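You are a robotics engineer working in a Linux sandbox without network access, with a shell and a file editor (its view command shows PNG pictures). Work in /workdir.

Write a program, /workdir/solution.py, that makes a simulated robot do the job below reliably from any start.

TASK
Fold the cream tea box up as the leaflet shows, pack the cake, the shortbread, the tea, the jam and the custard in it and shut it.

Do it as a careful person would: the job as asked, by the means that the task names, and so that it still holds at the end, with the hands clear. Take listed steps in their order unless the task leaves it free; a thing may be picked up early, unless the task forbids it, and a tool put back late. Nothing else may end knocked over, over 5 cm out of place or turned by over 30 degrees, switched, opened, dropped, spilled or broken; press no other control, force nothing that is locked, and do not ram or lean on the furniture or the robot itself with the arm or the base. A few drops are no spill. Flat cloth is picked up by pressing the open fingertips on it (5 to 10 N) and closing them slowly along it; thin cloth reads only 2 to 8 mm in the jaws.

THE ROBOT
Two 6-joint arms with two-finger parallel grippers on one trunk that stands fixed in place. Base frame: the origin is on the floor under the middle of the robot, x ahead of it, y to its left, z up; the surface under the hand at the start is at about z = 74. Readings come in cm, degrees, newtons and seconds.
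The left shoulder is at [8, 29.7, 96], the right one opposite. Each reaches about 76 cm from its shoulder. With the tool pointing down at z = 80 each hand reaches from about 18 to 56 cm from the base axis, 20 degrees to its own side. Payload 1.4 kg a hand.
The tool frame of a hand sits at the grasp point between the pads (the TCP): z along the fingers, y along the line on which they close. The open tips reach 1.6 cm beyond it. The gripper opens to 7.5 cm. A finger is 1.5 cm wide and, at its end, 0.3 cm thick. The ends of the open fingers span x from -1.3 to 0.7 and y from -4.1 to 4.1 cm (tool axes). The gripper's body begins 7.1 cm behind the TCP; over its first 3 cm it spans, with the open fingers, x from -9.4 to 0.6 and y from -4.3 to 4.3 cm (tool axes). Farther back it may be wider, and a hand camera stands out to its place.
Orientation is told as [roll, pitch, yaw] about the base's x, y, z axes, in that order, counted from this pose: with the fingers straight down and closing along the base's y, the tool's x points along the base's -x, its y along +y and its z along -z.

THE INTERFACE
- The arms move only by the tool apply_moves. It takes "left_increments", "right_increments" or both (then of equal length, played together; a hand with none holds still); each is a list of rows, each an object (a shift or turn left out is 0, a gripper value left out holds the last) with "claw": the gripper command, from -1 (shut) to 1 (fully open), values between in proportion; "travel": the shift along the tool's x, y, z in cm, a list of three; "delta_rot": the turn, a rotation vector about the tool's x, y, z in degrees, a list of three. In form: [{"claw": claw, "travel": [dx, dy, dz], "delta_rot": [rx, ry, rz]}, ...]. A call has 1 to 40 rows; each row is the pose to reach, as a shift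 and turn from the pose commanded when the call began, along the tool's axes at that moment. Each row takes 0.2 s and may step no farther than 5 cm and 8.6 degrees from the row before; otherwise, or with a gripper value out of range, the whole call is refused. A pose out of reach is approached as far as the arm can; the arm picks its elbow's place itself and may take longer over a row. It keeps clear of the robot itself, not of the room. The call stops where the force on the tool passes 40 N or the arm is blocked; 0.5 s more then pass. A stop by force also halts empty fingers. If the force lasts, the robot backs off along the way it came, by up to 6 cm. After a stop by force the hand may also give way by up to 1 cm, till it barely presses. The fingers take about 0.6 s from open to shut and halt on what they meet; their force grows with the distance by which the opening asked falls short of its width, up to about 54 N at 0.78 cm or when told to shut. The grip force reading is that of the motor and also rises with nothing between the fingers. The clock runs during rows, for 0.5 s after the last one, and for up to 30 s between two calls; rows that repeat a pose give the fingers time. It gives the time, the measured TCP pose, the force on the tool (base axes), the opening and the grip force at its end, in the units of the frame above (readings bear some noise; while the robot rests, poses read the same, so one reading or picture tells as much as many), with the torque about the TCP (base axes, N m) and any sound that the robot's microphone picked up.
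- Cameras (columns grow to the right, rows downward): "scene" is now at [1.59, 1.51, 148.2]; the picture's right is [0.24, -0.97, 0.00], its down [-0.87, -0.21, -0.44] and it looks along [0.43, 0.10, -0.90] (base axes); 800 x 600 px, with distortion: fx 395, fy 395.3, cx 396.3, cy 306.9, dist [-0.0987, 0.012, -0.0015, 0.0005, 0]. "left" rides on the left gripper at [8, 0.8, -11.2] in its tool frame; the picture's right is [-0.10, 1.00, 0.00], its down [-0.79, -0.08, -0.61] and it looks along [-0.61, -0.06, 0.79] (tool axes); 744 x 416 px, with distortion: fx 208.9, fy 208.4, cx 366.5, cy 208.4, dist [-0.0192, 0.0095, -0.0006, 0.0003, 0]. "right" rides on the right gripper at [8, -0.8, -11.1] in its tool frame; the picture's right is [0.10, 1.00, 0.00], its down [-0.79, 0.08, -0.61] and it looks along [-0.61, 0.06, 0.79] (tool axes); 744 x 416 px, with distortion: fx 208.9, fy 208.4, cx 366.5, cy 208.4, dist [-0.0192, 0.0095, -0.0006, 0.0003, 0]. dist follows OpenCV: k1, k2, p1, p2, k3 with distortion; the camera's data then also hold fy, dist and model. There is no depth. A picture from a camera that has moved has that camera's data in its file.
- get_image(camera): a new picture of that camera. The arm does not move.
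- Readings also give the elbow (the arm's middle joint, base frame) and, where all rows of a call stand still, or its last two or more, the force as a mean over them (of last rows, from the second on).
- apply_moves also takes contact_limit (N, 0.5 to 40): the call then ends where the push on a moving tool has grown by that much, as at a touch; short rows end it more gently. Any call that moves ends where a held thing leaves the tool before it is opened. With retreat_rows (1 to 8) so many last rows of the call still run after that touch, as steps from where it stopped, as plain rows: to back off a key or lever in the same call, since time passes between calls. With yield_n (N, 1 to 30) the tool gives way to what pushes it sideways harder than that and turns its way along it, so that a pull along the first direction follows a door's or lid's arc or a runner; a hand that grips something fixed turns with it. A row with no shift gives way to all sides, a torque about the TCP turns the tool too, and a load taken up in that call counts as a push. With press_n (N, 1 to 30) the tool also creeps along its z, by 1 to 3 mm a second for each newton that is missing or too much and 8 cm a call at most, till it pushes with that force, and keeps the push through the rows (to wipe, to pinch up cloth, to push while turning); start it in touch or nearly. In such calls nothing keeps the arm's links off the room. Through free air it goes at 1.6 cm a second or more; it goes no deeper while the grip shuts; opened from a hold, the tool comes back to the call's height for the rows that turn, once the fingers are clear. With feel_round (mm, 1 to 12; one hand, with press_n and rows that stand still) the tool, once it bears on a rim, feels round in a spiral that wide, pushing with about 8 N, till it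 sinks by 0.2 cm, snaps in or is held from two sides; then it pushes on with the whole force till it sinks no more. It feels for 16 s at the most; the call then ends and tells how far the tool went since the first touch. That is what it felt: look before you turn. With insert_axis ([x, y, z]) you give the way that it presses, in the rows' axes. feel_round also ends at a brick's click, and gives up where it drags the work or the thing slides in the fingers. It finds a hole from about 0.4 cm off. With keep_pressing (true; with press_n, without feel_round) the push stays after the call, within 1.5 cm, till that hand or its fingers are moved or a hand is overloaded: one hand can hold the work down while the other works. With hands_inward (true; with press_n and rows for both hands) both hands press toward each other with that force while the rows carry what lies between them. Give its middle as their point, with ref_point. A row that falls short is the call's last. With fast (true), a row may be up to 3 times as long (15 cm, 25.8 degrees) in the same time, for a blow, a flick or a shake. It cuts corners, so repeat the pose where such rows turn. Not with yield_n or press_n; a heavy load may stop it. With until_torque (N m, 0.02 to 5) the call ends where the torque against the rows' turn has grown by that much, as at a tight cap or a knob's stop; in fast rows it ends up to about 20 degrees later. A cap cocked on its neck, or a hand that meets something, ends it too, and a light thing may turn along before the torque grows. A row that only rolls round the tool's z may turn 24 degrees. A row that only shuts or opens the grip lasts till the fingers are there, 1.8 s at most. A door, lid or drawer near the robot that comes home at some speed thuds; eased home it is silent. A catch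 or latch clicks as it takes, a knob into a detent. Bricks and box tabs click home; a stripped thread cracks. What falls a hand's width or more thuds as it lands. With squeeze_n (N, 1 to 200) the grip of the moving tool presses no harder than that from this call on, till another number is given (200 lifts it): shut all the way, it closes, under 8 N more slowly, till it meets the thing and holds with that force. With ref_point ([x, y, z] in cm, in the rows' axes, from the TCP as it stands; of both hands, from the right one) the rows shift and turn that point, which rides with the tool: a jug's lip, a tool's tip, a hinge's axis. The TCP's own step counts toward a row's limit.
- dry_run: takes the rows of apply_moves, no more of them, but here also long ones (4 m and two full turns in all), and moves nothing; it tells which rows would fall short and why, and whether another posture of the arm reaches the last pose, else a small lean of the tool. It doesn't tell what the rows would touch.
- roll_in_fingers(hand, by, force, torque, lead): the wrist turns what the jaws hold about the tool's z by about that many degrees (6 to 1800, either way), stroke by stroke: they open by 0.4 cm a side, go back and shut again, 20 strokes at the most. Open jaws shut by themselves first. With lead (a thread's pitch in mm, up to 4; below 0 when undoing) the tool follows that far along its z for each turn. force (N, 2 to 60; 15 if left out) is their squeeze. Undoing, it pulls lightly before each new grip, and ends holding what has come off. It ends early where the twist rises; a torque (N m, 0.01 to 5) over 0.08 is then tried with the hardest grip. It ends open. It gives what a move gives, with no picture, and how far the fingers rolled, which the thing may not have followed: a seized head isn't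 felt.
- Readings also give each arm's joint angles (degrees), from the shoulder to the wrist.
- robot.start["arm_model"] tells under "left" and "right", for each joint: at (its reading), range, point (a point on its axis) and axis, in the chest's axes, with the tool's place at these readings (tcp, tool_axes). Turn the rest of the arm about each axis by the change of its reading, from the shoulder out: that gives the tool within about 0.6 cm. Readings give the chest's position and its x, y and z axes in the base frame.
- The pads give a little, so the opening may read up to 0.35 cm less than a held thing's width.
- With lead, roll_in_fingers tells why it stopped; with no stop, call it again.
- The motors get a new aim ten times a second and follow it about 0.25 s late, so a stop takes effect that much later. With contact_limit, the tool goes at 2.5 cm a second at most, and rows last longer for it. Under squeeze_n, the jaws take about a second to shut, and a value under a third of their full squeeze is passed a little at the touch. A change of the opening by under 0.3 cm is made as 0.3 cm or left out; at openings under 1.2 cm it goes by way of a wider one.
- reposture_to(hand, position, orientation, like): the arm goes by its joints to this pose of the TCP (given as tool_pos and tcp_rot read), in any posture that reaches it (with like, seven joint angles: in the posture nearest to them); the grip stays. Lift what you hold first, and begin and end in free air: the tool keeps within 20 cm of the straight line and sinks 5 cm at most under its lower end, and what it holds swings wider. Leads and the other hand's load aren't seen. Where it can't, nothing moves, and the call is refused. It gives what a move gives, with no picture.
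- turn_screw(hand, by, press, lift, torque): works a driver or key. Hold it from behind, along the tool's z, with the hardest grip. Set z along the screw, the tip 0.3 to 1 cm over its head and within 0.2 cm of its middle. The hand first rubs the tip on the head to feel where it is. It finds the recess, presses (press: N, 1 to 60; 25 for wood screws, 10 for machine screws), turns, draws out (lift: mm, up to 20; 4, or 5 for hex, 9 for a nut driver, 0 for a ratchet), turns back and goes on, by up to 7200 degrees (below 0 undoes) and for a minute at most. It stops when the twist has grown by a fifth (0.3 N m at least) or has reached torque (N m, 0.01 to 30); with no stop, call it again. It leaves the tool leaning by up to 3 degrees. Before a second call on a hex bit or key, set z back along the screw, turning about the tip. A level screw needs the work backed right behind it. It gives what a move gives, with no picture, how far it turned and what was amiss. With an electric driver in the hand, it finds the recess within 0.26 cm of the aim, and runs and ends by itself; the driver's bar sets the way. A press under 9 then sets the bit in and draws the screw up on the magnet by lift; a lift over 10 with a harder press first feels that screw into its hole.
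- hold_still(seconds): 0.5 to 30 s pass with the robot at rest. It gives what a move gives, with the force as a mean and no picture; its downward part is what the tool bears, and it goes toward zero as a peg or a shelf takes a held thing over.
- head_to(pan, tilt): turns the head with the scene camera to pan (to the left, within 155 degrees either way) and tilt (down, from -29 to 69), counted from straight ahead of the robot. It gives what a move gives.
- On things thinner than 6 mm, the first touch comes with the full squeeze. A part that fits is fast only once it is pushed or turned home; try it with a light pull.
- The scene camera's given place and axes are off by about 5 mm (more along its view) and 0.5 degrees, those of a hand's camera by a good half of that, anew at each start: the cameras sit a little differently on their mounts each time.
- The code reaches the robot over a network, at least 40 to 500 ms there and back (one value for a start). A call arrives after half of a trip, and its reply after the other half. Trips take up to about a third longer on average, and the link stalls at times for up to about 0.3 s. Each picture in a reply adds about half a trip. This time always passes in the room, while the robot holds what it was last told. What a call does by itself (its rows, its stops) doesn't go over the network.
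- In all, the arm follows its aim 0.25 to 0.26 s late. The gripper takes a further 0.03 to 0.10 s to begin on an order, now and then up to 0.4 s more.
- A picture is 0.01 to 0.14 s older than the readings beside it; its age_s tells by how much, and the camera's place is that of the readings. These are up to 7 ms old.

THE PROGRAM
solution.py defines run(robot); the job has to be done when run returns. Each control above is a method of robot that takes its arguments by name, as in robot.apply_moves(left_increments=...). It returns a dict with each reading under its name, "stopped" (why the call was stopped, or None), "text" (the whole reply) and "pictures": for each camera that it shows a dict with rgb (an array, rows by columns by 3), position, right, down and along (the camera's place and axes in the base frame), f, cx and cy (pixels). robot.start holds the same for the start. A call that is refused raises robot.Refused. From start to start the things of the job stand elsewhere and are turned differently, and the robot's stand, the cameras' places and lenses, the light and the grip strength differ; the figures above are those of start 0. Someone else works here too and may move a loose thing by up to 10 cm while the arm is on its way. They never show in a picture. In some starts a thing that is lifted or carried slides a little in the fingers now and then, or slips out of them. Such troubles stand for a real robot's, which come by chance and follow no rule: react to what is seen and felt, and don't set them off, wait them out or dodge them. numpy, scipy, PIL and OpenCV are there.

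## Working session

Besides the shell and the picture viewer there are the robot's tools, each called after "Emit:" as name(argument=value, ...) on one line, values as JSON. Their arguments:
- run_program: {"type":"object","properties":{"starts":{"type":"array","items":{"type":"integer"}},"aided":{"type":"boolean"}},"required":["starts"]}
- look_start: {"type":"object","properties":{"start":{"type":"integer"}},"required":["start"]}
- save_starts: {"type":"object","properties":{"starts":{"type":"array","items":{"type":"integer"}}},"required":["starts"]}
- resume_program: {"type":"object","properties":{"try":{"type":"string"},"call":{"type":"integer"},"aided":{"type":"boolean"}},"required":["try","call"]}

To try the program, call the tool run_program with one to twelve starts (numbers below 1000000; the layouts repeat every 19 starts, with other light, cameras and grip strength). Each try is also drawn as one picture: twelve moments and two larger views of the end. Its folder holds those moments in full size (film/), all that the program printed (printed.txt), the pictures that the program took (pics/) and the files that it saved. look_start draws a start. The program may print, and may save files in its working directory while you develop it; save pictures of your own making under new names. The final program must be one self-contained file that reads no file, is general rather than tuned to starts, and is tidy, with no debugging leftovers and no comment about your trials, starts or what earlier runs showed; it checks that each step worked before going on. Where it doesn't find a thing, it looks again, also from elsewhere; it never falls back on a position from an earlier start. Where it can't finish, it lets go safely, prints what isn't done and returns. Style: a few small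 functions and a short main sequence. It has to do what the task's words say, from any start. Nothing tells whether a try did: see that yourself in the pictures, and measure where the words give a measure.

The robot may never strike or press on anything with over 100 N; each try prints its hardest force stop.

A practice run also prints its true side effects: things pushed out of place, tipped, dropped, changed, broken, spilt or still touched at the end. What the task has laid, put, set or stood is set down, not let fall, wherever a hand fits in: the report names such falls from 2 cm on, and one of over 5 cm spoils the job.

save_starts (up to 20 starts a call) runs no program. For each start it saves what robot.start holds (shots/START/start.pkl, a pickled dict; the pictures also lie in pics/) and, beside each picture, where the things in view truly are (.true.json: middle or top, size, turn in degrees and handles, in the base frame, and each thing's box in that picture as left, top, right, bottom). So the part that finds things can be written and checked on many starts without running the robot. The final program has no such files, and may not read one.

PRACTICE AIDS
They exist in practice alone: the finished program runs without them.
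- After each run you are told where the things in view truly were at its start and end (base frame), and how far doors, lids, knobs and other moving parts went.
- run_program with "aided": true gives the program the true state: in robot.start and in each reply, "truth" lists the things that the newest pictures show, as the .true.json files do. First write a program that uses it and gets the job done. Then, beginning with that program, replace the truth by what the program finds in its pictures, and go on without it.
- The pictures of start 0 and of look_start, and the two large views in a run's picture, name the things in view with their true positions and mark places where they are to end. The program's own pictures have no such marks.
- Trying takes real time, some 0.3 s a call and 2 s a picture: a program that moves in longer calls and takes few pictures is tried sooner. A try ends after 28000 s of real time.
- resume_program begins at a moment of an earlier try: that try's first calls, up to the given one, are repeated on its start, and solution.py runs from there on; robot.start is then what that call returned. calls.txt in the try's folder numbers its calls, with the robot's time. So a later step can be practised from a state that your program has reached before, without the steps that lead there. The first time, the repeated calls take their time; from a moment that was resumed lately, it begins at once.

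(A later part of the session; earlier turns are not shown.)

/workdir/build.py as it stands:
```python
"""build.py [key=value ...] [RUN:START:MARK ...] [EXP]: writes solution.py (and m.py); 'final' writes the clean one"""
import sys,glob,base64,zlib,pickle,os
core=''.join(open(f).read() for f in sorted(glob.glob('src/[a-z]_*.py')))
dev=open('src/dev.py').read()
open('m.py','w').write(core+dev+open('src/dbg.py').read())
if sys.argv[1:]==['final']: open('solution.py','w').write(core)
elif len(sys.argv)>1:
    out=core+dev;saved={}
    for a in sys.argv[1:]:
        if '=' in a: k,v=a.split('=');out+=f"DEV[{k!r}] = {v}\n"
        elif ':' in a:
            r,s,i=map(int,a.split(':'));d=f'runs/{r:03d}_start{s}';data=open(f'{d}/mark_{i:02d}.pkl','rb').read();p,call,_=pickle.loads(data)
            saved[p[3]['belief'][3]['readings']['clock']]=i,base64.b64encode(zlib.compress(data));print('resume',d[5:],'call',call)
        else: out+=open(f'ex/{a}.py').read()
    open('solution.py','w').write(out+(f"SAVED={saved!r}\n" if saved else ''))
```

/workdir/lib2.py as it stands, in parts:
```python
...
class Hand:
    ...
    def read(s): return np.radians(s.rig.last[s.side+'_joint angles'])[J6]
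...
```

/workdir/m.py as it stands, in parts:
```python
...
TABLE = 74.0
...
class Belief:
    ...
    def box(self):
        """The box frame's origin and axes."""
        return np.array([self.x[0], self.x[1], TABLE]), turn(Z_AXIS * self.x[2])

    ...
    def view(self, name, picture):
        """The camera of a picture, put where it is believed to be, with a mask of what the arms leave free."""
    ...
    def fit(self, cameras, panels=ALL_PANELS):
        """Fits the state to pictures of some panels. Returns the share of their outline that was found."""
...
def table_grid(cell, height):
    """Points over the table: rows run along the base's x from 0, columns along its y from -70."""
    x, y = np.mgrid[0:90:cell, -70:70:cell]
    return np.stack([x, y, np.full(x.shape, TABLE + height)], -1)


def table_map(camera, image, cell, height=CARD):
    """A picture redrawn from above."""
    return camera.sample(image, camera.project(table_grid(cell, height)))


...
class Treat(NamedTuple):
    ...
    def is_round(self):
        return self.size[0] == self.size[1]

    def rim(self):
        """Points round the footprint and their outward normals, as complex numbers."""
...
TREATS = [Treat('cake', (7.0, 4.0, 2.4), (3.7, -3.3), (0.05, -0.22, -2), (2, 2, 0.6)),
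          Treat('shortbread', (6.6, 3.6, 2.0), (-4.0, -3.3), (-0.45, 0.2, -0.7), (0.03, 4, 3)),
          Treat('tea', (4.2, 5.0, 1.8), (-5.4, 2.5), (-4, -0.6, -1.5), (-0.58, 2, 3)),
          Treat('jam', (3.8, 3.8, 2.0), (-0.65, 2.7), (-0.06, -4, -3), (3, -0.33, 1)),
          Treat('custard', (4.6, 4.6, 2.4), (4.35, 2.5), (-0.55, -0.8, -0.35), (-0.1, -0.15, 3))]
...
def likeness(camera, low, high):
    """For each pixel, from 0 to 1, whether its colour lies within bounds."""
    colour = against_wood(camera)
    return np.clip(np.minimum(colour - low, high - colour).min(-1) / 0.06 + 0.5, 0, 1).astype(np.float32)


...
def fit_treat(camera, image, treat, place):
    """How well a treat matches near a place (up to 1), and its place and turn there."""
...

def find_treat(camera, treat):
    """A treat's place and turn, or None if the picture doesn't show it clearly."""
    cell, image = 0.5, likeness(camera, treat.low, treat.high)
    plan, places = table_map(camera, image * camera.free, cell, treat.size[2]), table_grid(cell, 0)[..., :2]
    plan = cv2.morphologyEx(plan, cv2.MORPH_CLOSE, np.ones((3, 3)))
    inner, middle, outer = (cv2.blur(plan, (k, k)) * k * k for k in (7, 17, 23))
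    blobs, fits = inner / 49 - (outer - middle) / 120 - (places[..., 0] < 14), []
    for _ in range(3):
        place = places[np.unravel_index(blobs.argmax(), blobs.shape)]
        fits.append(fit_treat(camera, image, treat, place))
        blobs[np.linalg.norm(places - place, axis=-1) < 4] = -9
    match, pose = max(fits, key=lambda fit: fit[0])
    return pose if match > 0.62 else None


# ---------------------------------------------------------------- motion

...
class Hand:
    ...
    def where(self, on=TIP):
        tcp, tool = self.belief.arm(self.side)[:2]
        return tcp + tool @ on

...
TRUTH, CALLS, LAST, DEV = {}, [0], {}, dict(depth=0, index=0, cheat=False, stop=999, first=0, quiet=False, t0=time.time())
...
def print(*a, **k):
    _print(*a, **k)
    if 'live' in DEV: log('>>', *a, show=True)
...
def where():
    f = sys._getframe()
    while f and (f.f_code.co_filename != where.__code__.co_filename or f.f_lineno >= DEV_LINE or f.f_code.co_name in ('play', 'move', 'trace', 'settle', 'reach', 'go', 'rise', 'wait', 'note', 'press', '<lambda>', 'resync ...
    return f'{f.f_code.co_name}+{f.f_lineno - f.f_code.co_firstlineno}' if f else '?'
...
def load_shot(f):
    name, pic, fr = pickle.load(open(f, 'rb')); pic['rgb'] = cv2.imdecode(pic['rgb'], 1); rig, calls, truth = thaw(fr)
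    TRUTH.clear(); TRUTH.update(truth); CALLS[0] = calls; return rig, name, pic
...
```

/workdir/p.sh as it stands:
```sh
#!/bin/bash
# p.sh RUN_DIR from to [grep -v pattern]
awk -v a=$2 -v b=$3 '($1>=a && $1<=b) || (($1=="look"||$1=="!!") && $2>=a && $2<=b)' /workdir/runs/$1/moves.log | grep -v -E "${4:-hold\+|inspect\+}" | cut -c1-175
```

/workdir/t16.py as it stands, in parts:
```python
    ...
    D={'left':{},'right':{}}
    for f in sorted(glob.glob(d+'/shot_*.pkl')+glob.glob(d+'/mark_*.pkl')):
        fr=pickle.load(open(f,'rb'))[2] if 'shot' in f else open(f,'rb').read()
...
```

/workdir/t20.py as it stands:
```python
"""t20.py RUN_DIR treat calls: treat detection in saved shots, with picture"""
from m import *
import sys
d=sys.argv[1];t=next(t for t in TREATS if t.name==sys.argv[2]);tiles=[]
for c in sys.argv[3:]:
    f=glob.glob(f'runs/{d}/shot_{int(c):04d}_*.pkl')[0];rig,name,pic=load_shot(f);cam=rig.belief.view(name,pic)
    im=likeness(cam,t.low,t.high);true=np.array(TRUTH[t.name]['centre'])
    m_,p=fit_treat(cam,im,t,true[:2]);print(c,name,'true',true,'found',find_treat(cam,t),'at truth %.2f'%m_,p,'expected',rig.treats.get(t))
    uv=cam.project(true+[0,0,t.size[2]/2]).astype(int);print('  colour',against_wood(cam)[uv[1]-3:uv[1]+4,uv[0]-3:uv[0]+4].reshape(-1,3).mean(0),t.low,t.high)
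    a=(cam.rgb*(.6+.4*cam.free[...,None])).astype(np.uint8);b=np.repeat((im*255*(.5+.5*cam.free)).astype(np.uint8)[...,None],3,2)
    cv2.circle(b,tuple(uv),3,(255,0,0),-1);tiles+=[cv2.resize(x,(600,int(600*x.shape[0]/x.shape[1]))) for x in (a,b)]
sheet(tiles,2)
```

```bash
cd /workdir; export OMP_NUM_THREADS=1; python3 build.py; python3 t20.py 075_start19 custard 25 31; cp v/a.png v/b.png; python3 t20.py 075_start20 cake 90; python3 -c "
from PIL import Image
a,b=Image.open('v/b.png'),Image.open('v/a.png');o=Image.new('RGB',(1200,a.height+b.height));o.paste(a,(0,0));o.paste(b,(0,a.height));o.save('v/a.png')"; ls runs | tail -30; du -sh runs
```

```text
25 scene true [20.8 15.1 75.2] found None at truth 0.81 [21.24 14.98  1.57] expected None
  colour [-0.28 -0.33  0.75] (-0.55, -0.8, -0.35) (-0.1, -0.15, 3)
31 left true [20.8 15.1 75.2] found None at truth 1.00 [21.04 14.82  1.57] expected [21.02 15.32  1.57]
  colour [-0.28 -0.35  0.57] (-0.55, -0.8, -0.35) (-0.1, -0.15, 3)
90 left true [52.2 -2.5 75.2] found None at truth 0.46 [52.16 -3.98  2.74] expected [51.8  -3.64  2.65]
  colour [ 0.05 -0.06  0.08] (0.05, -0.22, -2) (2, 2, 0.6)
066_start10
066_start4
066_start5
066_start9
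067_start10
067_start4
067_start5
067_start9
068_start9
069_start9
070_start9
071_start9
072_start0
072_start1
072_start10
072_start2
072_start3
072_start4
072_start5
072_start7
073_start0
074_start0
075_start11
075_start19
075_start20
075_start22
075_start23
075_start26
075_start6
075_start8
2.0G	runs
```

View /workdir/v/a.png

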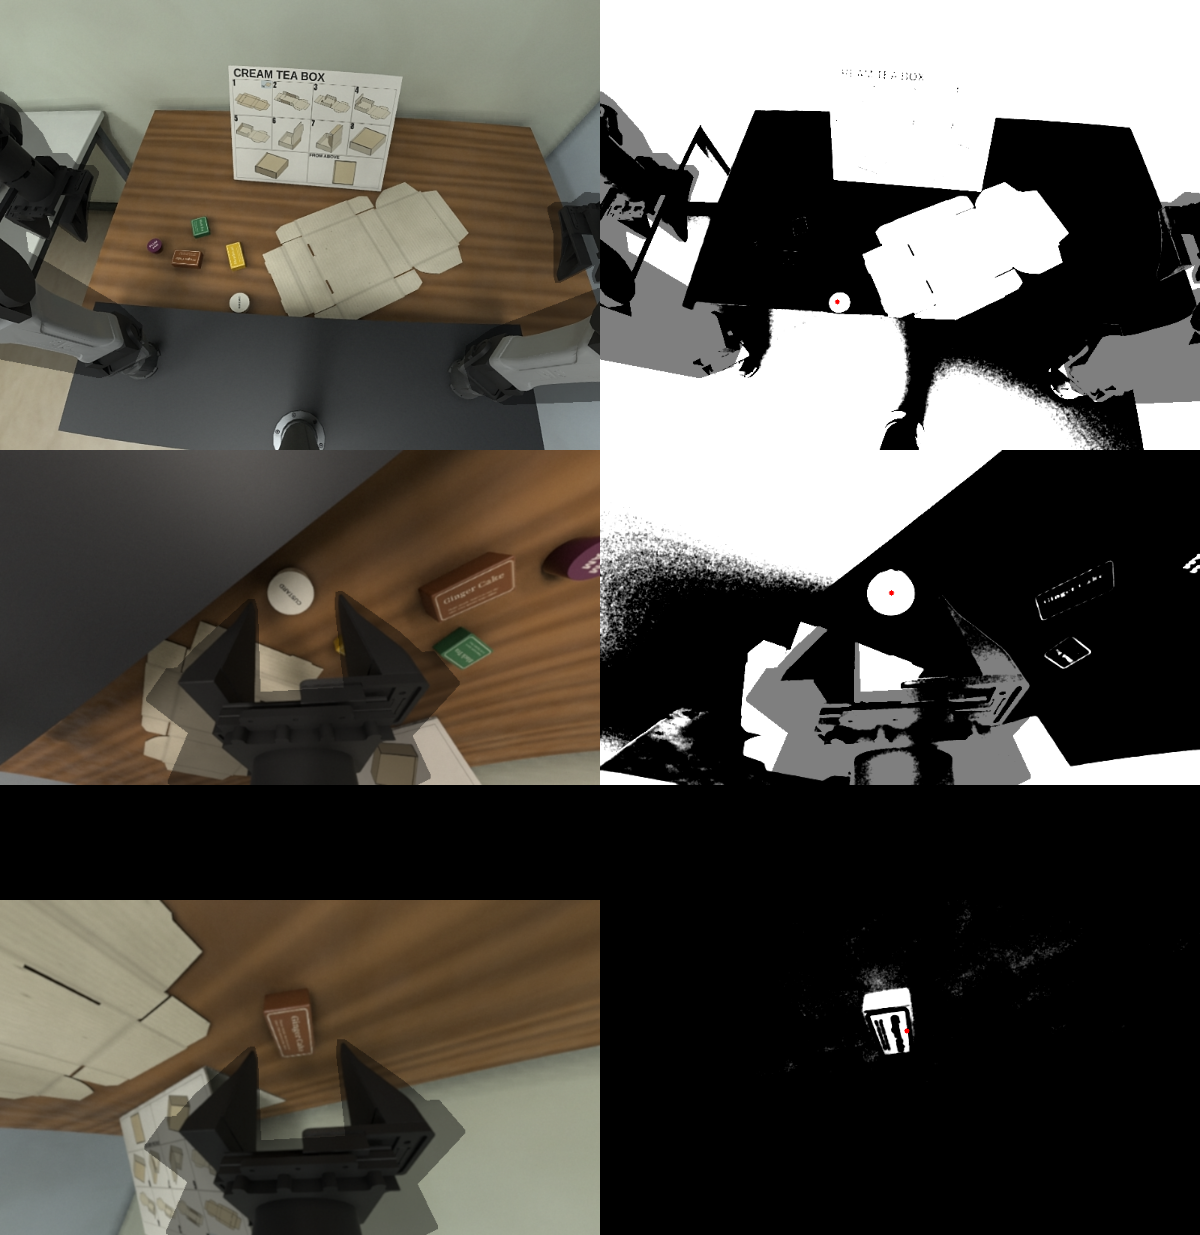

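```bash
cd /workdir; export OMP_NUM_THREADS=1; cat ed.py; python3 - <<'E'
from ed import sub
s=open('src/b_see.py').read()
i=s.index('def find_treat(')
s=s[:i]+'''def find_treat(camera, treat):
    """A treat's place and turn, or None if the picture doesn't show it clearly."""
    lettering = int(np.clip(0.3 * camera.lens[0, 0] / (camera.eye[2] - TABLE), 1, 3)) * 2 + 1
    image = cv2.morphologyEx(likeness(camera, treat.low, treat.high), cv2.MORPH_CLOSE, np.ones((lettering,) * 2))
    cell, radii = 0.5, np.abs(treat.rim()[0])
    plan, places = table_map(camera, image * camera.free, cell, treat.size[2]), table_grid(cell, 0)[..., :2]
    distance = np.hypot(*np.mgrid[-12:13, -12:13]) * cell
    disc, ring = distance < radii.min(), np.abs(distance - radii.max() - 1) < 0.6
    blobs, fits = cv2.filter2D(plan, -1, disc / disc.sum() - ring / ring.sum()) - (places[..., 0] < 14), []
    for _ in range(4):
        place = places[np.unravel_index(blobs.argmax(), blobs.shape)]
        fits.append(fit_treat(camera, image, treat, place))
        blobs[np.linalg.norm(places - place, axis=-1) < 4] = -9
    match, pose = max(fits, key=lambda fit: fit[0])
    return pose if match > 0.62 else None
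'''
open('src/b_see.py','w').write(s)
E
cat > t21.py <<'E'
"""t21.py GLOB: treat detection on the saved shots that pick and seek took"""
import re,sys,glob
src=open('m.py').read().replace("return pose if match > 0.62 else None","return pose, match, sorted(f[0] for f in fits if np.linalg.norm(f[1][:2]-pose[:2])>3)")
exec(src)
rows={}
for d in sorted(glob.glob('runs/'+sys.argv[1])):
    fs=sorted(glob.glob(d+'/shot_*.pkl'))
    if not fs: continue
    sc=[f for f in fs if 'scene' in f]
    for f in fs:
        if 'right' in f: continue
        rig,name,pic=load_shot(f)
        if name=='scene':
            if rig.left.where()[1]<40 or rig.right.where()[1]>-40: continue
            ts=TREATS
        else:
            if rig.left.where()[2]>TABLE+7: continue
            ts=[t for t,p in rig.treats.items() if np.linalg.norm(p[:2]-rig.left.where()[:2])<3]
        if not ts: continue
        cam=rig.belief.view(name,pic);o,B=rig.belief.box()
        for t in ts:
            if t.name not in TRUTH: continue
            T=TRUTH[t.name];c=np.array(T['centre']);inbox=(np.abs(((c-o)@B)[:2])<9.6).all()
            p,m,oth=find_treat(cam,t);e=np.linalg.norm(p[:2]-c[:2]);a=0 if t.is_round() else (np.degrees(p[2])-T['yaw']+90)%180-90
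            rows.setdefault((t.name,name,bool(inbox)),[]).append((m,max(oth+[0]),e,abs(a)))
            if not inbox and (m<.72 or e>2.2 or abs(a)>8): print(f[5:],t.name,f'm {m:.2f} e {e:.1f} a {a:.0f}',c)
for k,v in sorted(rows.items()):
    v=np.array(v);print(k,len(v),'match min/med %.2f %.2f'%(v[:,0].min(),np.median(v[:,0])),'rival max %.2f'%v[:,1].max(),'err max %.1f ang %.0f'%(v[:,2].max(),v[:,3].max()))
E
python3 build.py; (python3 t21.py '072_*' > v/o1.txt &  python3 t21.py '075_*' > v/o2.txt; wait); cat v/o1.txt v/o2.txt
```

```text
def sub(f,a,b):
    f={'a':'a_geo','b':'b_see','c':'c_move','d':'d_prep','e':'e_fold','f':'f_pack','g':'g_main'}.get(f,f);f=f'/workdir/src/{f}.py'
    s=open(f).read(); assert s.count(a)==1,(f,s.count(a),a); open(f,'w').write(s.replace(a,b))
072_start0/shot_0008_scene.pkl tea m 0.94 e 0.6 a -89 [40.6 28.5 74.9]
072_start0/shot_0025_scene.pkl tea m 0.66 e 1.1 a -77 [40.6 28.5 74.9]
072_start0/shot_0038_scene.pkl tea m 0.66 e 1.1 a -77 [40.6 28.5 74.9]
072_start0/shot_0047_scene.pkl tea m 0.66 e 1.1 a -77 [40.6 28.5 74.9]
072_start0/shot_0056_scene.pkl tea m 0.66 e 1.1 a -77 [40.6 28.5 74.9]
072_start0/shot_0065_scene.pkl tea m 0.76 e 0.1 a 86 [40.6 28.5 74.9]
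072_start0/shot_0074_scene.pkl tea m 0.66 e 1.1 a -77 [40.6 28.5 74.9]
072_start1/shot_0008_scene.pkl tea m 0.96 e 0.9 a 88 [21.9  7.5 74.9]
072_start1/shot_0025_scene.pkl tea m 0.96 e 0.5 a 88 [21.9  7.5 74.9]
072_start1/shot_0032_scene.pkl tea m 0.96 e 0.4 a 89 [21.9  7.5 74.9]
072_start1/shot_0039_scene.pkl tea m 0.94 e 0.3 a 85 [21.9  7.5 74.9]
072_start1/shot_0042_left.pkl tea m 1.00 e 0.2 a 89 [21.9  7.5 74.9]
072_start1/shot_0057_scene.pkl tea m 0.94 e 0.7 a 88 [28.2 30.3 74.9]
072_start1/shot_0077_scene.pkl tea m 0.99 e 0.7 a -88 [28.2 30.3 74.9]
072_start1/shot_0097_scene.pkl tea m 0.90 e 0.6 a 88 [28.2 30.3 74.9]
072_start1/shot_0122_scene.pkl tea m 0.94 e 0.7 a 88 [28.2 30.3 74.9]
072_start10/shot_0008_scene.pkl tea m 0.90 e 0.9 a 88 [48.   6.6 74.9]
072_start10/shot_0025_scene.pkl tea m 0.88 e 1.3 a 89 [48.   6.6 74.9]
072_start10/shot_0045_scene.pkl tea m 0.86 e 1.3 a 89 [48.   6.6 74.9]
072_start10/shot_0065_scene.pkl tea m 0.89 e 1.3 a 89 [48.   6.6 74.9]
072_start10/shot_0071_left.pkl tea m 1.00 e 1.5 a 89 [48.   6.6 74.9]
072_start10/shot_0086_scene.pkl tea m 0.94 e 1.0 a 88 [33.6 20.7 74.9]
072_start10/shot_0108_scene.pkl tea m 0.96 e 1.0 a 90 [33.6 20.7 74.9]
072_start10/shot_0131_scene.pkl tea m 0.98 e 1.0 a 90 [33.6 20.7 74.9]
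072_start10/shot_0610_scene.pkl tea m 0.94 e 1.0 a 88 [33.6 20.7 74.9]
072_start10/shot_0611_scene.pkl tea m 0.96 e 1.3 a 89 [33.6 20.7 74.9]
072_start10/shot_0653_left.pkl tea m 1.00 e 1.6 a -88 [33.6 20.7 74.9]
072_start2/shot_0008_scene.pkl tea m 0.94 e 0.5 a -85 [55.1  5.8 74.9]
072_start2/shot_0025_scene.pkl tea m 0.94 e 0.4 a -86 [55.1  5.8 74.9]
072_start2/shot_0044_scene.pkl tea m 0.94 e 0.4 a -86 [55.1  5.8 74.9]
072_start2/shot_0063_scene.pkl tea m 0.95 e 0.3 a -89 [55.1  5.8 74.9]
072_start2/shot_0084_scene.pkl tea m 0.94 e 0.4 a -85 [55.1  5.8 74.9]
072_start2/shot_0089_left.pkl tea m 1.00 e 0.3 a -88 [55.1  5.8 74.9]
072_start2/shot_0102_scene.pkl tea m 0.97 e 0.3 a -89 [45.  21.3 74.9]
072_start2/shot_0711_scene.pkl tea m 0.98 e 0.4 a -88 [45.  21.3 74.9]
072_start2/shot_0712_scene.pkl tea m 0.97 e 0.4 a -88 [45.  21.3 74.9]
072_start2/shot_0754_left.pkl tea m 1.00 e 1.0 a -89 [45.  21.3 74.9]
072_start3/shot_0008_scene.pkl tea m 0.99 e 0.5 a 89 [32.4  3.3 74.9]
072_start3/shot_0025_scene.pkl tea m 0.99 e 0.7 a 88 [32.4  3.3 74.9]
072_start3/shot_0044_scene.pkl tea m 0.99 e 0.7 a 88 [32.4  3.3 74.9]
072_start3/shot_0048_left.pkl tea m 1.00 e 0.8 a -90 [32.4  3.3 74.9]
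072_start3/shot_0065_scene.pkl tea m 0.98 e 0.7 a -85 [37.9 29.5 74.9]
072_start3/shot_0086_scene.pkl tea m 0.98 e 0.7 a -85 [37.9 29.5 74.9]
072_start3/shot_0107_scene.pkl tea m 0.99 e 0.7 a -86 [37.9 29.5 74.9]
072_start4/shot_0008_scene.pkl tea m 0.95 e 0.7 a -87 [25.9 16.  74.9]
072_start4/shot_0025_scene.pkl tea m 0.94 e 0.3 a -86 [25.9 16.  74.9]
072_start4/shot_0031_left.pkl tea m 1.00 e 0.7 a -88 [25.9 16.  74.9]
072_start4/shot_0046_scene.pkl tea m 0.97 e 0.3 a -88 [35.3 28.9 74.9]
072_start4/shot_0064_scene.pkl tea m 0.96 e 0.3 a -88 [35.3 28.9 74.9]
072_start5/shot_0008_scene.pkl tea m 0.88 e 0.8 a 81 [39.9 19.5 74.9]
072_start5/shot_0025_scene.pkl tea m 0.66 e 1.5 a -1 [39.9 19.5 74.9]
072_start5/shot_0044_scene.pkl tea m 0.66 e 1.5 a -1 [39.9 19.5 74.9]
072_start5/shot_0048_left.pkl cake m 0.65 e 0.8 a 5 [54.9  7.4 75.2]
072_start5/shot_0062_scene.pkl tea m 0.66 e 1.5 a -1 [39.9 19.5 74.9]
072_start5/shot_0086_scene.pkl tea m 0.66 e 1.5 a -1 [39.9 19.5 74.9]
072_start5/shot_0611_scene.pkl tea m 0.66 e 1.5 a -2 [39.9 19.5 74.9]
072_start5/shot_0612_scene.pkl tea m 0.66 e 1.5 a -2 [39.9 19.5 74.9]
072_start5/shot_0653_left.pkl tea m 0.99 e 0.9 a 89 [39.9 19.5 74.9]
072_start7/shot_0008_scene.pkl tea m 0.92 e 0.7 a 84 [34.5 14.9 74.9]
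072_start7/shot_0025_scene.pkl tea m 0.87 e 1.0 a 82 [34.5 14.9 74.9]
072_start7/shot_0028_left.pkl tea m 1.00 e 1.1 a 90 [34.5 14.9 74.9]
072_start7/shot_0045_scene.pkl tea m 0.93 e 0.9 a 85 [30.8 32.5 74.9]
072_start7/shot_0063_scene.pkl tea m 0.93 e 0.9 a 85 [30.8 32.5 74.9]
072_start7/shot_0083_scene.pkl tea m 0.93 e 0.9 a 85 [30.8 32.5 74.9]
('cake', 'left', False) 7 match min/med 0.65 0.98 rival max 0.19 err max 1.9 ang 5
('cake', 'scene', False) 54 match min/med 0.82 0.91 rival max 0.23 err max 1.5 ang 7
('custard', 'left', False) 8 match min/med 0.80 1.00 rival max 0.61 err max 1.4 ang 0
('custard', 'scene', False) 54 match min/med 0.75 1.00 rival max 0.64 err max 1.8 ang 0
('jam', 'left', False) 11 match min/med 0.75 1.00 rival max 0.00 err max 1.5 ang 0
('jam', 'scene', False) 54 match min/med 0.98 1.00 rival max 0.00 err max 1.7 ang 0
('shortbread', 'left', False) 7 match min/med 0.98 1.00 rival max 0.00 err max 1.5 ang 3
('shortbread', 'scene', False) 54 match min/med 0.98 1.00 rival max 0.03 err max 1.6 ang 5
('tea', 'left', False) 9 match min/med 0.99 1.00 rival max 0.04 err max 1.6 ang 90
('tea', 'scene', False) 54 match min/med 0.66 0.94 rival max 0.13 err max 1.5 ang 90
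075_start11/shot_0008_scene.pkl tea m 1.00 e 0.7 a 89 [30.9 -2.9 74.9]
075_start11/shot_0025_scene.pkl tea m 0.96 e 0.5 a 90 [30.9 -2.9 74.9]
075_start11/shot_0046_scene.pkl tea m 0.96 e 0.5 a 90 [30.9 -2.9 74.9]
075_start11/shot_0067_scene.pkl tea m 1.00 e 0.8 a 89 [30.9 -2.9 74.9]
075_start11/shot_0073_left.pkl tea m 1.00 e 1.2 a 89 [30.9 -2.9 74.9]
075_start11/shot_0088_scene.pkl tea m 0.99 e 0.6 a 90 [33.9 21.1 74.9]
075_start11/shot_0105_scene.pkl tea m 0.99 e 0.6 a 90 [33.9 21.1 74.9]
075_start11/shot_0128_scene.pkl tea m 0.99 e 0.6 a 90 [33.9 21.1 74.9]
075_start11/shot_0647_scene.pkl tea m 1.00 e 0.6 a 90 [33.9 21.1 74.9]
075_start11/shot_0648_scene.pkl tea m 1.00 e 0.7 a 90 [33.9 21.1 74.9]
075_start11/shot_0690_left.pkl tea m 1.00 e 0.7 a 88 [33.9 21.1 74.9]
075_start19/shot_0008_scene.pkl tea m 0.97 e 0.1 a -88 [40.6 28.5 74.9]
075_start19/shot_0025_scene.pkl tea m 0.97 e 0.3 a -89 [40.6 28.5 74.9]
075_start19/shot_0033_scene.pkl tea m 0.95 e 0.3 a -88 [40.6 28.5 74.9]
075_start19/shot_0041_scene.pkl tea m 0.95 e 0.3 a -88 [40.6 28.5 74.9]
075_start19/shot_0049_scene.pkl tea m 0.93 e 0.2 a -86 [40.6 28.5 74.9]
075_start19/shot_0057_scene.pkl tea m 0.96 e 0.3 a -88 [40.6 28.5 74.9]
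075_start19/shot_0063_scene.pkl tea m 0.93 e 0.2 a -86 [40.6 28.5 74.9]
075_start19/shot_0072_scene.pkl tea m 0.96 e 0.3 a -88 [40.6 28.5 74.9]
075_start19/shot_0080_scene.pkl tea m 0.95 e 0.3 a -88 [40.6 28.5 74.9]
075_start19/shot_0089_scene.pkl tea m 0.97 e 0.3 a -89 [40.6 28.5 74.9]
075_start19/shot_0098_scene.pkl tea m 0.95 e 0.3 a -88 [40.6 28.5 74.9]
075_start19/shot_0104_scene.pkl tea m 0.97 e 0.3 a -89 [40.6 28.5 74.9]
075_start19/shot_0111_scene.pkl tea m 0.96 e 0.3 a -88 [40.6 28.5 74.9]
075_start19/shot_0120_scene.pkl tea m 0.97 e 0.3 a -88 [40.6 28.5 74.9]
075_start19/shot_0128_scene.pkl tea m 0.94 e 0.3 a -86 [40.6 28.5 74.9]
075_start19/shot_0137_scene.pkl tea m 0.96 e 0.3 a -88 [40.6 28.5 74.9]
075_start19/shot_0143_scene.pkl tea m 0.97 e 0.3 a -89 [40.6 28.5 74.9]
075_start19/shot_0151_scene.pkl tea m 0.96 e 0.3 a -88 [40.6 28.5 74.9]
075_start19/shot_0160_scene.pkl tea m 0.96 e 0.3 a -88 [40.6 28.5 74.9]
075_start19/shot_0167_scene.pkl tea m 0.95 e 0.3 a -88 [40.6 28.5 74.9]
075_start19/shot_0176_scene.pkl tea m 0.97 e 0.3 a -88 [40.6 28.5 74.9]
075_start19/shot_0182_scene.pkl tea m 0.95 e 0.3 a -88 [40.6 28.5 74.9]
075_start19/shot_0190_scene.pkl tea m 0.96 e 0.3 a -88 [40.6 28.5 74.9]
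075_start19/shot_0199_scene.pkl tea m 0.97 e 0.3 a -89 [40.6 28.5 74.9]
075_start19/shot_0208_scene.pkl tea m 0.97 e 0.3 a -89 [40.6 28.5 74.9]
075_start19/shot_0217_scene.pkl tea m 0.97 e 0.3 a -88 [40.6 28.5 74.9]
075_start19/shot_0223_scene.pkl tea m 0.93 e 0.2 a -86 [40.6 28.5 74.9]
075_start20/shot_0008_scene.pkl tea m 0.99 e 0.4 a -90 [21.9  7.5 74.9]
075_start20/shot_0025_scene.pkl tea m 0.98 e 0.5 a 89 [21.9  7.5 74.9]
075_start20/shot_0029_left.pkl tea m 0.99 e 0.4 a -90 [21.9  7.5 74.9]
075_start20/shot_0044_scene.pkl tea m 0.99 e 0.8 a -90 [29.2 30.7 74.9]
075_start20/shot_0062_scene.pkl tea m 0.99 e 0.8 a -90 [29.2 30.7 74.9]
075_start20/shot_0084_scene.pkl tea m 1.00 e 0.8 a -89 [29.2 30.7 74.9]
075_start20/shot_0090_left.pkl cake m 0.70 e 1.4 a 1 [52.2 -2.5 75.2]
075_start20/shot_0092_scene.pkl tea m 0.99 e 0.9 a -90 [29.2 30.7 74.9]
075_start20/shot_0096_left.pkl cake m 0.65 e 1.3 a 2 [52.2 -2.5 75.2]
075_start20/shot_0098_scene.pkl tea m 0.99 e 0.8 a -90 [29.2 30.7 74.9]
075_start20/shot_0104_left.pkl cake m 0.66 e 1.5 a 1 [52.2 -2.5 75.2]
075_start20/shot_0106_scene.pkl tea m 0.99 e 0.8 a -90 [29.2 30.7 74.9]
075_start20/shot_0112_left.pkl cake m 0.63 e 1.3 a 2 [52.2 -2.5 75.2]
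075_start20/shot_0114_scene.pkl tea m 0.99 e 0.8 a -90 [29.2 30.7 74.9]
075_start20/shot_0118_scene.pkl tea m 0.99 e 0.9 a -90 [29.2 30.7 74.9]
075_start20/shot_0121_left.pkl cake m 0.70 e 1.0 a 4 [52.2 -2.5 75.2]
075_start20/shot_0123_scene.pkl tea m 0.99 e 0.9 a -90 [29.2 30.7 74.9]
075_start20/shot_0129_left.pkl cake m 0.70 e 1.4 a -0 [52.2 -2.5 75.2]
075_start20/shot_0131_scene.pkl tea m 0.99 e 0.8 a -90 [29.2 30.7 74.9]
075_start20/shot_0137_left.pkl cake m 0.68 e 1.4 a -0 [52.2 -2.5 75.2]
075_start20/shot_0139_scene.pkl tea m 0.99 e 0.8 a -90 [29.2 30.7 74.9]
075_start20/shot_0145_left.pkl cake m 0.65 e 1.3 a 2 [52.2 -2.5 75.2]
075_start20/shot_0147_scene.pkl tea m 0.99 e 0.8 a -90 [29.2 30.7 74.9]
075_start20/shot_0151_scene.pkl tea m 0.99 e 0.9 a -90 [29.2 30.7 74.9]
075_start20/shot_0157_left.pkl cake m 0.69 e 1.3 a 1 [52.2 -2.5 75.2]
075_start20/shot_0159_scene.pkl tea m 0.99 e 0.9 a -90 [29.2 30.7 74.9]
075_start20/shot_0165_left.pkl cake m 0.70 e 1.0 a 3 [52.2 -2.5 75.2]
075_start20/shot_0167_scene.pkl tea m 0.99 e 0.8 a -90 [29.2 30.7 74.9]
075_start20/shot_0173_left.pkl cake m 0.64 e 1.3 a 1 [52.2 -2.5 75.2]
075_start20/shot_0175_scene.pkl tea m 0.99 e 0.8 a -90 [29.2 30.7 74.9]
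075_start20/shot_0180_left.pkl cake m 0.68 e 1.4 a 1 [52.2 -2.5 75.2]
075_start20/shot_0182_scene.pkl tea m 0.99 e 0.8 a -90 [29.2 30.7 74.9]
075_start20/shot_0186_scene.pkl tea m 0.99 e 0.8 a -90 [29.2 30.7 74.9]
075_start20/shot_0192_left.pkl cake m 0.63 e 1.3 a 2 [52.2 -2.5 75.2]
075_start20/shot_0194_scene.pkl tea m 0.99 e 0.9 a -90 [29.2 30.7 74.9]
075_start20/shot_0199_left.pkl cake m 0.66 e 1.4 a 1 [52.2 -2.5 75.2]
075_start20/shot_0201_scene.pkl tea m 0.99 e 0.8 a -90 [29.2 30.7 74.9]
075_start20/shot_0207_left.pkl cake m 0.62 e 1.3 a 2 [52.2 -2.5 75.2]
075_start20/shot_0209_scene.pkl tea m 0.99 e 0.8 a -90 [29.2 30.7 74.9]
075_start20/shot_0214_left.pkl cake m 0.66 e 1.3 a 1 [52.2 -2.5 75.2]
075_start20/shot_0216_scene.pkl tea m 0.99 e 0.9 a -90 [29.2 30.7 74.9]
075_start20/shot_0220_scene.pkl tea m 0.99 e 0.8 a -90 [29.2 30.7 74.9]
075_start20/shot_0226_left.pkl cake m 0.69 e 1.4 a 2 [52.2 -2.5 75.2]
075_start20/shot_0228_scene.pkl tea m 0.99 e 0.8 a -90 [29.2 30.7 74.9]
075_start20/shot_0234_left.pkl cake m 0.67 e 1.4 a 1 [52.2 -2.5 75.2]
075_start20/shot_0236_scene.pkl tea m 0.99 e 0.8 a -90 [29.2 30.7 74.9]
075_start20/shot_0242_left.pkl cake m 0.66 e 1.4 a 1 [52.2 -2.5 75.2]
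075_start20/shot_0244_scene.pkl tea m 0.99 e 0.8 a -90 [29.2 30.7 74.9]
075_start20/shot_0248_left.pkl cake m 0.66 e 1.3 a 2 [52.2 -2.5 75.2]
075_start20/shot_0250_scene.pkl tea m 0.99 e 0.8 a -90 [29.2 30.7 74.9]
075_start20/shot_0254_scene.pkl tea m 0.99 e 0.8 a -90 [29.2 30.7 74.9]
075_start22/shot_0008_scene.pkl tea m 0.99 e 0.3 a 89 [32.4  3.3 74.9]
075_start22/shot_0025_scene.pkl tea m 1.00 e 0.9 a 88 [32.4  3.3 74.9]
075_start22/shot_0044_scene.pkl tea m 1.00 e 0.9 a 88 [32.4  3.3 74.9]
075_start22/shot_0048_left.pkl tea m 0.98 e 0.9 a -90 [32.4  3.3 74.9]
075_start22/shot_0064_scene.pkl tea m 0.98 e 1.0 a -87 [38.9 29.5 74.9]
075_start22/shot_0070_left.pkl cake m 0.69 e 0.9 a 4 [47.   1.9 75.2]
075_start22/shot_0085_scene.pkl tea m 0.98 e 1.0 a -87 [38.9 29.5 74.9]
075_start22/shot_0107_scene.pkl tea m 0.98 e 1.0 a -87 [38.9 29.5 74.9]
075_start22/shot_0634_scene.pkl tea m 0.98 e 0.8 a -87 [38.9 29.5 74.9]
075_start22/shot_0635_scene.pkl tea m 0.98 e 0.8 a -86 [38.9 29.5 74.9]
075_start22/shot_0677_left.pkl tea m 1.00 e 1.1 a 89 [38.9 29.5 74.9]
075_start23/shot_0008_scene.pkl tea m 0.99 e 0.5 a -87 [25.9 16.  74.9]
075_start23/shot_0025_scene.pkl tea m 0.92 e 0.4 a 90 [25.9 16.  74.9]
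075_start23/shot_0042_scene.pkl tea m 0.98 e 0.8 a -87 [25.9 16.  74.9]
075_start23/shot_0048_left.pkl tea m 1.00 e 0.5 a 90 [25.9 16.  74.9]
075_start23/shot_0063_scene.pkl tea m 0.85 e 0.9 a -89 [29.  36.7 74.9]
075_start23/shot_0083_scene.pkl tea m 0.96 e 0.7 a -89 [29.  36.7 74.9]
075_start26/shot_0008_scene.pkl shortbread m 0.98 e 2.4 a 6 [61.7 10.5 75. ]
075_start26/shot_0008_scene.pkl tea m 0.92 e 1.4 a 82 [34.5 14.9 74.9]
075_start26/shot_0008_scene.pkl jam m 1.00 e 2.2 a 0 [43.3 13.2 75. ]
075_start26/shot_0025_scene.pkl tea m 0.90 e 1.1 a 82 [34.5 14.9 74.9]
075_start26/shot_0030_left.pkl tea m 1.00 e 1.1 a 90 [34.5 14.9 74.9]
075_start26/shot_0046_scene.pkl tea m 0.99 e 0.8 a -89 [29.9 32.5 74.9]
075_start26/shot_0064_scene.pkl tea m 0.94 e 0.9 a 86 [29.9 32.5 74.9]
075_start26/shot_0085_scene.pkl tea m 1.00 e 0.8 a -89 [29.9 32.5 74.9]
075_start26/shot_0707_scene.pkl tea m 0.93 e 0.7 a 85 [29.9 32.5 74.9]
075_start26/shot_0708_scene.pkl tea m 0.99 e 0.6 a 90 [29.9 32.5 74.9]
075_start26/shot_0753_left.pkl tea m 1.00 e 1.1 a 88 [29.9 32.5 74.9]
075_start6/shot_0008_scene.pkl tea m 0.61 e 0.9 a -0 [46.9 18.9 74.9]
075_start6/shot_0025_scene.pkl tea m 0.63 e 0.8 a 0 [46.9 18.9 74.9]
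075_start6/shot_0048_scene.pkl tea m 0.63 e 1.0 a 4 [46.9 18.9 74.9]
075_start6/shot_0052_left.pkl custard m 0.48 e 34.9 a 0 [44.7  9.4 75.2]
075_start6/shot_0054_scene.pkl tea m 0.90 e 0.4 a -85 [46.9 18.9 74.9]
075_start6/shot_0074_scene.pkl tea m 0.63 e 1.0 a 4 [46.9 18.9 74.9]
075_start6/shot_0098_scene.pkl tea m 0.78 e 0.5 a -76 [46.9 18.9 74.9]
075_start6/shot_0117_scene.pkl tea m 0.61 e 1.2 a -76 [46.9 18.9 74.9]
075_start6/shot_0582_scene.pkl tea m 0.62 e 1.2 a -76 [46.9 18.9 74.9]
075_start6/shot_0583_scene.pkl tea m 0.90 e 0.4 a -85 [46.9 18.9 74.9]
075_start6/shot_0623_left.pkl tea m 1.00 e 0.2 a -89 [46.9 18.9 74.9]
075_start8/shot_0008_scene.pkl tea m 0.64 e 1.0 a -0 [54.8 31.1 74.9]
075_start8/shot_0025_scene.pkl tea m 0.64 e 0.8 a -3 [54.8 31.1 74.9]
075_start8/shot_0045_scene.pkl tea m 0.64 e 0.8 a -3 [54.8 31.1 74.9]
075_start8/shot_0049_left.pkl tea m 0.99 e 1.0 a 89 [54.8 31.1 74.9]
075_start8/shot_0064_scene.pkl tea m 0.96 e 1.2 a 88 [30.4 21.5 74.9]
075_start8/shot_0089_scene.pkl tea m 0.86 e 0.9 a 88 [30.4 21.5 74.9]
075_start8/shot_0562_scene.pkl tea m 0.97 e 1.3 a 90 [30.4 21.5 74.9]
075_start8/shot_0563_scene.pkl tea m 0.96 e 1.3 a 89 [30.4 21.5 74.9]
075_start8/shot_0567_left.pkl cake m 0.22 e 3.9 a -3 [38.6 37.3 75.2]
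075_start8/shot_0569_scene.pkl tea m 0.87 e 1.0 a 87 [30.4 21.5 74.9]
075_start8/shot_0610_left.pkl tea m 1.00 e 1.8 a 89 [30.4 21.5 74.9]
('cake', 'left', False) 32 match min/med 0.22 0.69 rival max 0.25 err max 3.9 ang 4
('cake', 'scene', False) 103 match min/med 0.80 0.91 rival max 0.35 err max 2.1 ang 8
('custard', 'left', False) 32 match min/med 0.48 1.00 rival max 0.57 err max 34.9 ang 0
('custard', 'scene', False) 103 match min/med 0.75 1.00 rival max 0.68 err max 1.9 ang 0
('jam', 'left', False) 11 match min/med 1.00 1.00 rival max 0.00 err max 1.5 ang 0
('jam', 'scene', False) 103 match min/med 0.92 1.00 rival max 0.01 err max 2.2 ang 0
('shortbread', 'left', False) 8 match min/med 0.99 1.00 rival max 0.00 err max 1.5 ang 2
('shortbread', 'scene', False) 103 match min/med 0.98 1.00 rival max 0.04 err max 2.4 ang 6
('tea', 'left', False) 11 match min/med 0.98 1.00 rival max 0.00 err max 1.8 ang 90
('tea', 'scene', False) 103 match min/med 0.61 0.97 rival max 0.03 err max 1.4 ang 90
```

```bash
cd /workdir; ls runs/075_start23 | grep -v -E 'shot_|look_|mark_' ; cat runs/075_start23/printed.txt | head; head -c 2500 runs/075_start23/steps.log; ./p.sh 075_start23 55 135 'zzz' | cut -c1-150 | head -70
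```

```text
calls.txt
film
film.png
moves.log
pics
printed.txt
solution.py
steps.log
Stopped while trying to lock the front wall: stopped in row 2 (left hand): the force on the tool passed its limit at 40 N (the readings are from after the stop); the commanded pose is now the measured one
Stopped while rolling the front wall over: stopped in row 4 (left hand): the arm was blocked; the commanded pose is now the measured one
Stopped while rolling the front wall over: the two walls are not together between the fingers
Stopped while rolling the front wall over: the two walls are not together between the fingers
Stopped while rolling the front wall over: the two walls are not together between the fingers
Stopped while rolling the front wall over: the two walls are not together between the fingers
Stopped while rolling the front wall over: the two walls are not together between the fingers
Stopped while rolling the front wall over: the two walls are not together between the fingers
Stopped while rolling the front wall over: the two walls are not together between the fingers
Gave up: could not lock the front wall. Not done: fold tray, crease lid, pack, shut
#1 find_box c0 t0
#5 clear_the_way c23 t51
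#5 set the cake aside c25 t56
#5 set the tea aside c42 t86
#5 set the jam aside c63 t120
 !! 76 put+4 stopped in row 1 (left hand): the held thing left the tool
 !! 77 put+4 stopped in row 1 (left hand): the held thing left the tool
#6 slide_box c83 t155
#6 slide the box into place c83 t155
 look 111 0.91 [35.4 -10.8 -7.] err [0.9 0.1 0.3]
 look 130 0.95 [35.4 -11.2 -1.] err [1. -0. -0.1]
 look 163 0.98 [35.4 -11.2 -1.] err [1. 0.5 0.3]
#14 lift_front_edge c163 t316
 look 179 0.97 [35.4 -11.2 -1.] err [0.9 0.6 0.4] top:-1/1
 look 189 0.97 [35.4 -11.2 -1.] err [0.9 0.7 0.4] top:-2/3
 look 198 0.97 [35.4 -11.1 -2.] err [0.9 0.6 1.4] top:-0/9 inner:13/0
#15 slide_box c198 t388
#16 fold the left side c198 t388
 look 214 0.93 [35.3 -11.3 -1.] err [0.9 0.6 0.5] top:0/9 inner:13/0 LS:9?/9 LFE:0/0 LBE:0/-2
 look 231 0.93 [35. -11.2 -2.] err [0.9 0.6 0.9] top:0/10 inner:13/0 LS:18?/16 LFE:0/0 LBE:0/-2
 look 249 0.83 [34.2 -11.2 -4.] err [0.9 0.6 0.5] top:0/10 inner:13/0 LS:89?/92 LFE:-17/-15 LBE:-17/-16
#17 slide_box c249 t519
#17 slide the box into place c249 t519
 look 269 0.95 [37.1 -11.2 1.] err [0.9 0.7 0.9] top:0?/10 inner:13?/1
 look 288 0.94 [37.7 -10.5 2.] err [0.8 0.7 1.3] top:0?/10 inner:13?/1
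#18 fold the right side c288 t600
 look 306 0.92 [37.6 -10.6 2.] err [0.8 0.7 0.9] top:0/10 inner:13/1 RS:16/17 RFE:1/1 RBE:0?/-1
 look 324 0.84 [38.6 -10.4 5.] err [0.8 0.6 1.4] top:0/10 inner:13/1 RS:85/86 RFE:-0/-1 RBE:-3/-3
#19 fold the left back ear c324 t698
 look 341 0.92 [38.4 -10.2 5.] err [0.8 0.7 0.9] top:0/9 inner:13/1 LBE:99/100
#20 fold the right back ear c341 t743
 look 360 0.94 [38.3 -10.1 5.] err [0.8 0.7 1.] top:0/9 inner:13/1 RS:83/74 RBE:99?/96
#21 clear_the_way c360 t793
#22 fold the left front ear c362 t800
 look 388 0.85 [38.2 -9.7 5.] err [0.8 0.8 0.6] top:0/8 inner:13/1 LFE:93/94
#23 fold the right front ear c388 t852
 look 409 0.89 [38.2 -9.5 4.] err [0.8 0.7 1.5] top:0/8 inner:13/1 RFE:85?/86
#24 lock the front wall c409 t896
 look 424 0.86 [38.1 -9.4 4.] err [0.8 0.7 1.5] front:50/51 top:1/12 inner:19/7
 !! 448 release_front+7 stopped in row 2 (left hand): the force on the tool passed its limit at 40 N
>> Stopped while trying to lock the front wall: stopped in row 2 (left hand): the force on the tool passed its limit at 40 N (the readings are from after the stop); the commanded pose is now the measured one
 look 455 0.75 [38. -8.1 5.] err [0.8 0.7 0.6] front:52/52 top:33/62 inner:74/43
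 !! 476 l56 put+4 l aim [-29.3 37.1 3.8] tips [-31. 38.5 3.7] [-27.2 35.4 3.7] F [-2. -1. 0.] w 4.93 6.4 | tea [29.3 36.7 78.4] tilt1
57 put+4 l aim [-29.3 37.1 2.8] tips [-31. 38.6 2.8] [-27.2 35.5 2.9] F [0. -1. 1.] w 4.93 7.1 | tea [29.4 36.7 77.6] tilt2
58 put+4 l aim [-29.3 37.1 1.1] tips [-31.4 38.3 1.1] [-27.5 35.3 1.1] F [0. 1. 1.] w 4.93 6.5 | tea [29.1 36.7 75.8] tilt1
59 put+4 l aim [-29.3 37.1 0.2] tips [-31.6 38.3 0.2] [-27.7 35.3 0.2] F [-3. -4. 3.] w 4.93 6.7 | tea [29. 36.7 75.] tilt1
60 put+9 l aim [-29.3 37.1 0.3] tips [-31.8 38.7 0.2] [-27.1 35.2 0.2] F [0. -0. -2.] w 5.81 0.0 |
61 put+10 l aim [-29.3 37.1 4.8] tips [-31.4 39.2 4.9] [-26.8 35.7 4.9] F [0. 0. -3.] w 5.81 0.0 |
65 pick+4 l aim [-9.3 25.5 4.3] tips [-10.4 29.3 4.2] [-8.1 22.3 4.1] F [4. 1. 0.] w 7.38 0.1 |
66 pick+4 l aim [-9.3 25.5 4.3] tips [-10.5 29.1 4.2] [-8.2 22.1 4.2] F [-0. 0. -2.] w 7.38 0.0 |
69 pick+12 l aim [-9.9 25.4 4.] tips [-10.9 29. 4.2] [-8.6 21.9 4.2] F [4. 0. -0.] w 7.38 0.0 |
70 pick+12 l aim [-9.9 25.4 4.] tips [-11.1 28.8 4.1] [-8.9 21.8 4.1] F [-1. -1. 1.] w 7.38 0.0 |
71 pick+13 l aim [-9.9 25.4 2.] tips [-11.3 28.8 2.1] [-9. 21.8 2.1] F [-1. 0. 3.] w 7.38 0.1 |
72 pick+13 l aim [-9.9 25.4 0.5] tips [-11.2 29. 0.4] [-8.9 21.9 0.4] F [-0. 0. 1.] w 7.38 0.0 |
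73 pick+15 l aim [-9.9 25.4 0.5] tips [-10.4 27. 0.3] [-9.3 23.9 0.3] F [0. -0. 2.] w 3.3 4.4 |
74 put+4 l aim [-9.9 25.4 4.5] tips [-9.7 27.3 4.7] [-8.6 24.2 4.7] F [0. -0. -1.] w 3.3 4.9 | jam [38.7 17.4 79.3] tilt2
 !! 76 put+4 stopped in row 1 (left hand): the held thing left the tool
 !! 77 put+4 stopped in row 1 (left hand): the held thing left the tool
78 put+4 l aim [-15.3 34.1 3.8] tips [-15.1 34.1 3.7] F [0. -0. 2.] w 0.0 26.4 | jam [38.5 23.3 75.] 
79 put+4 l aim [-15.3 34.1 3.8] tips [-15.5 34. 3.8] F [-2. -2. 2.] w 0.0 26.3 |
80 park+2 l aim [-15.3 34.1 18.] tips [-14.8 34.5 18.1] F [0. -0. -2.] w 0.0 26.6 |
85 hold+7 l aim [-4.4 11. 1.5] tips [-4.2 11.4 1.3] F [3. -0. 0.] w 0.0 26.2 |
86 hold+7 l aim [-4.4 11. 1.5] tips [-4.3 11.1 1.4] F [2. 1. -1.] w 0.0 26.1 |
87 hold+7 l aim [-4.4 11. 0.3] tips [-5. 11.3 -1.2] F [3. 1. 8.] w 0.0 26.3 |
88 hold+7 r aim [11.4 -39. 24.] tips [9. -36.2 24.1] [13.1 -42.5 24.2] F [3. -0. 1.] w 7.51 0.0 |
91 hold+7 r aim [5. -10. 1.5] tips [5.3 -9.8 1.4] F [-0. 1. -2.] w 0.0 41.0 |
92 hold+7 r aim [5. -10. 1.5] tips [5.4 -9.7 1.6] F [-0. 1. -3.] w 0.0 40.8 |
93 hold+7 r aim [5. -10. 1.5] tips [5.3 -9.7 1.7] F [-2. -2. 0.] w 0.0 40.3 |
94 hold+7 r aim [5. -10. 1.5] tips [4.9 -10.1 1.4] F [-0. 0. 2.] w 0.0 40.8 |
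95 hold+7 r aim [5. -10. 0.3] tips [4.5 -10.4 0.1] F [1. -2. 17.] w 0.0 40.5 |
107 act+8 l aim [-5.2 11.9 9.] tips [-4.8 11.1 9.4] F [-1. 0. -2.] w 0.0 26.3 | [35.4 -10.8 -7.]
108 act+8 r aim [4.6 -10.4 9.] tips [5. -10.5 9.] F [1. -0. -2.] w 0.0 40.7 |
 look 111 0.91 [35.4 -10.8 -7.] err [0.9 0.1 0.3]
113 hold+7 l aim [-2.6 11. 1.5] tips [-2.1 11. 1.6] F [-5. 2. 2.] w 0.0 26.0 |
114 hold+7 l aim [-2.6 11. 1.5] tips [-2.1 10.7 1.7] F [-2. 2. 1.] w 0.0 26.4 |
115 hold+7 l aim [-2.6 11. 1.5] tips [-2.7 11.1 1.4] F [1. 0. 1.] w 0.0 26.7 |
116 hold+7 l aim [-2.6 11. 0.3] tips [-3.2 11.8 -1.1] F [2. 0. 10.] w 0.0 26.6 |
118 hold+7 r aim [-0.2 -10. 1.5] tips [0.3 -9.7 1.5] F [-0. -1. -2.] w 0.0 40.9 |
119 hold+7 r aim [-0.2 -10. 1.5] tips [-0.1 -9.9 1.7] F [4. 0. -3.] w 0.0 41.2 |
120 hold+7 r aim [-0.2 -10. 0.3] tips [-0.5 -10.2 0.2] F [0. -1. 13.] w 0.0 40.6 |
126 act+8 l aim [-3.5 11.7 9.] tips [-2.9 11.5 8.9] F [0. 0. -2.] w 0.0 26.9 | [35.4 -11.2 -1.]
127 act+8 r aim [-0.3 -9.9 9.] tips [0.3 -10.2 9.3] F [-0. 1. -1.] w 0.0 40.4 |
 look 130 0.95 [35.4 -11.2 -1.] err [1. -0. -0.1]
```

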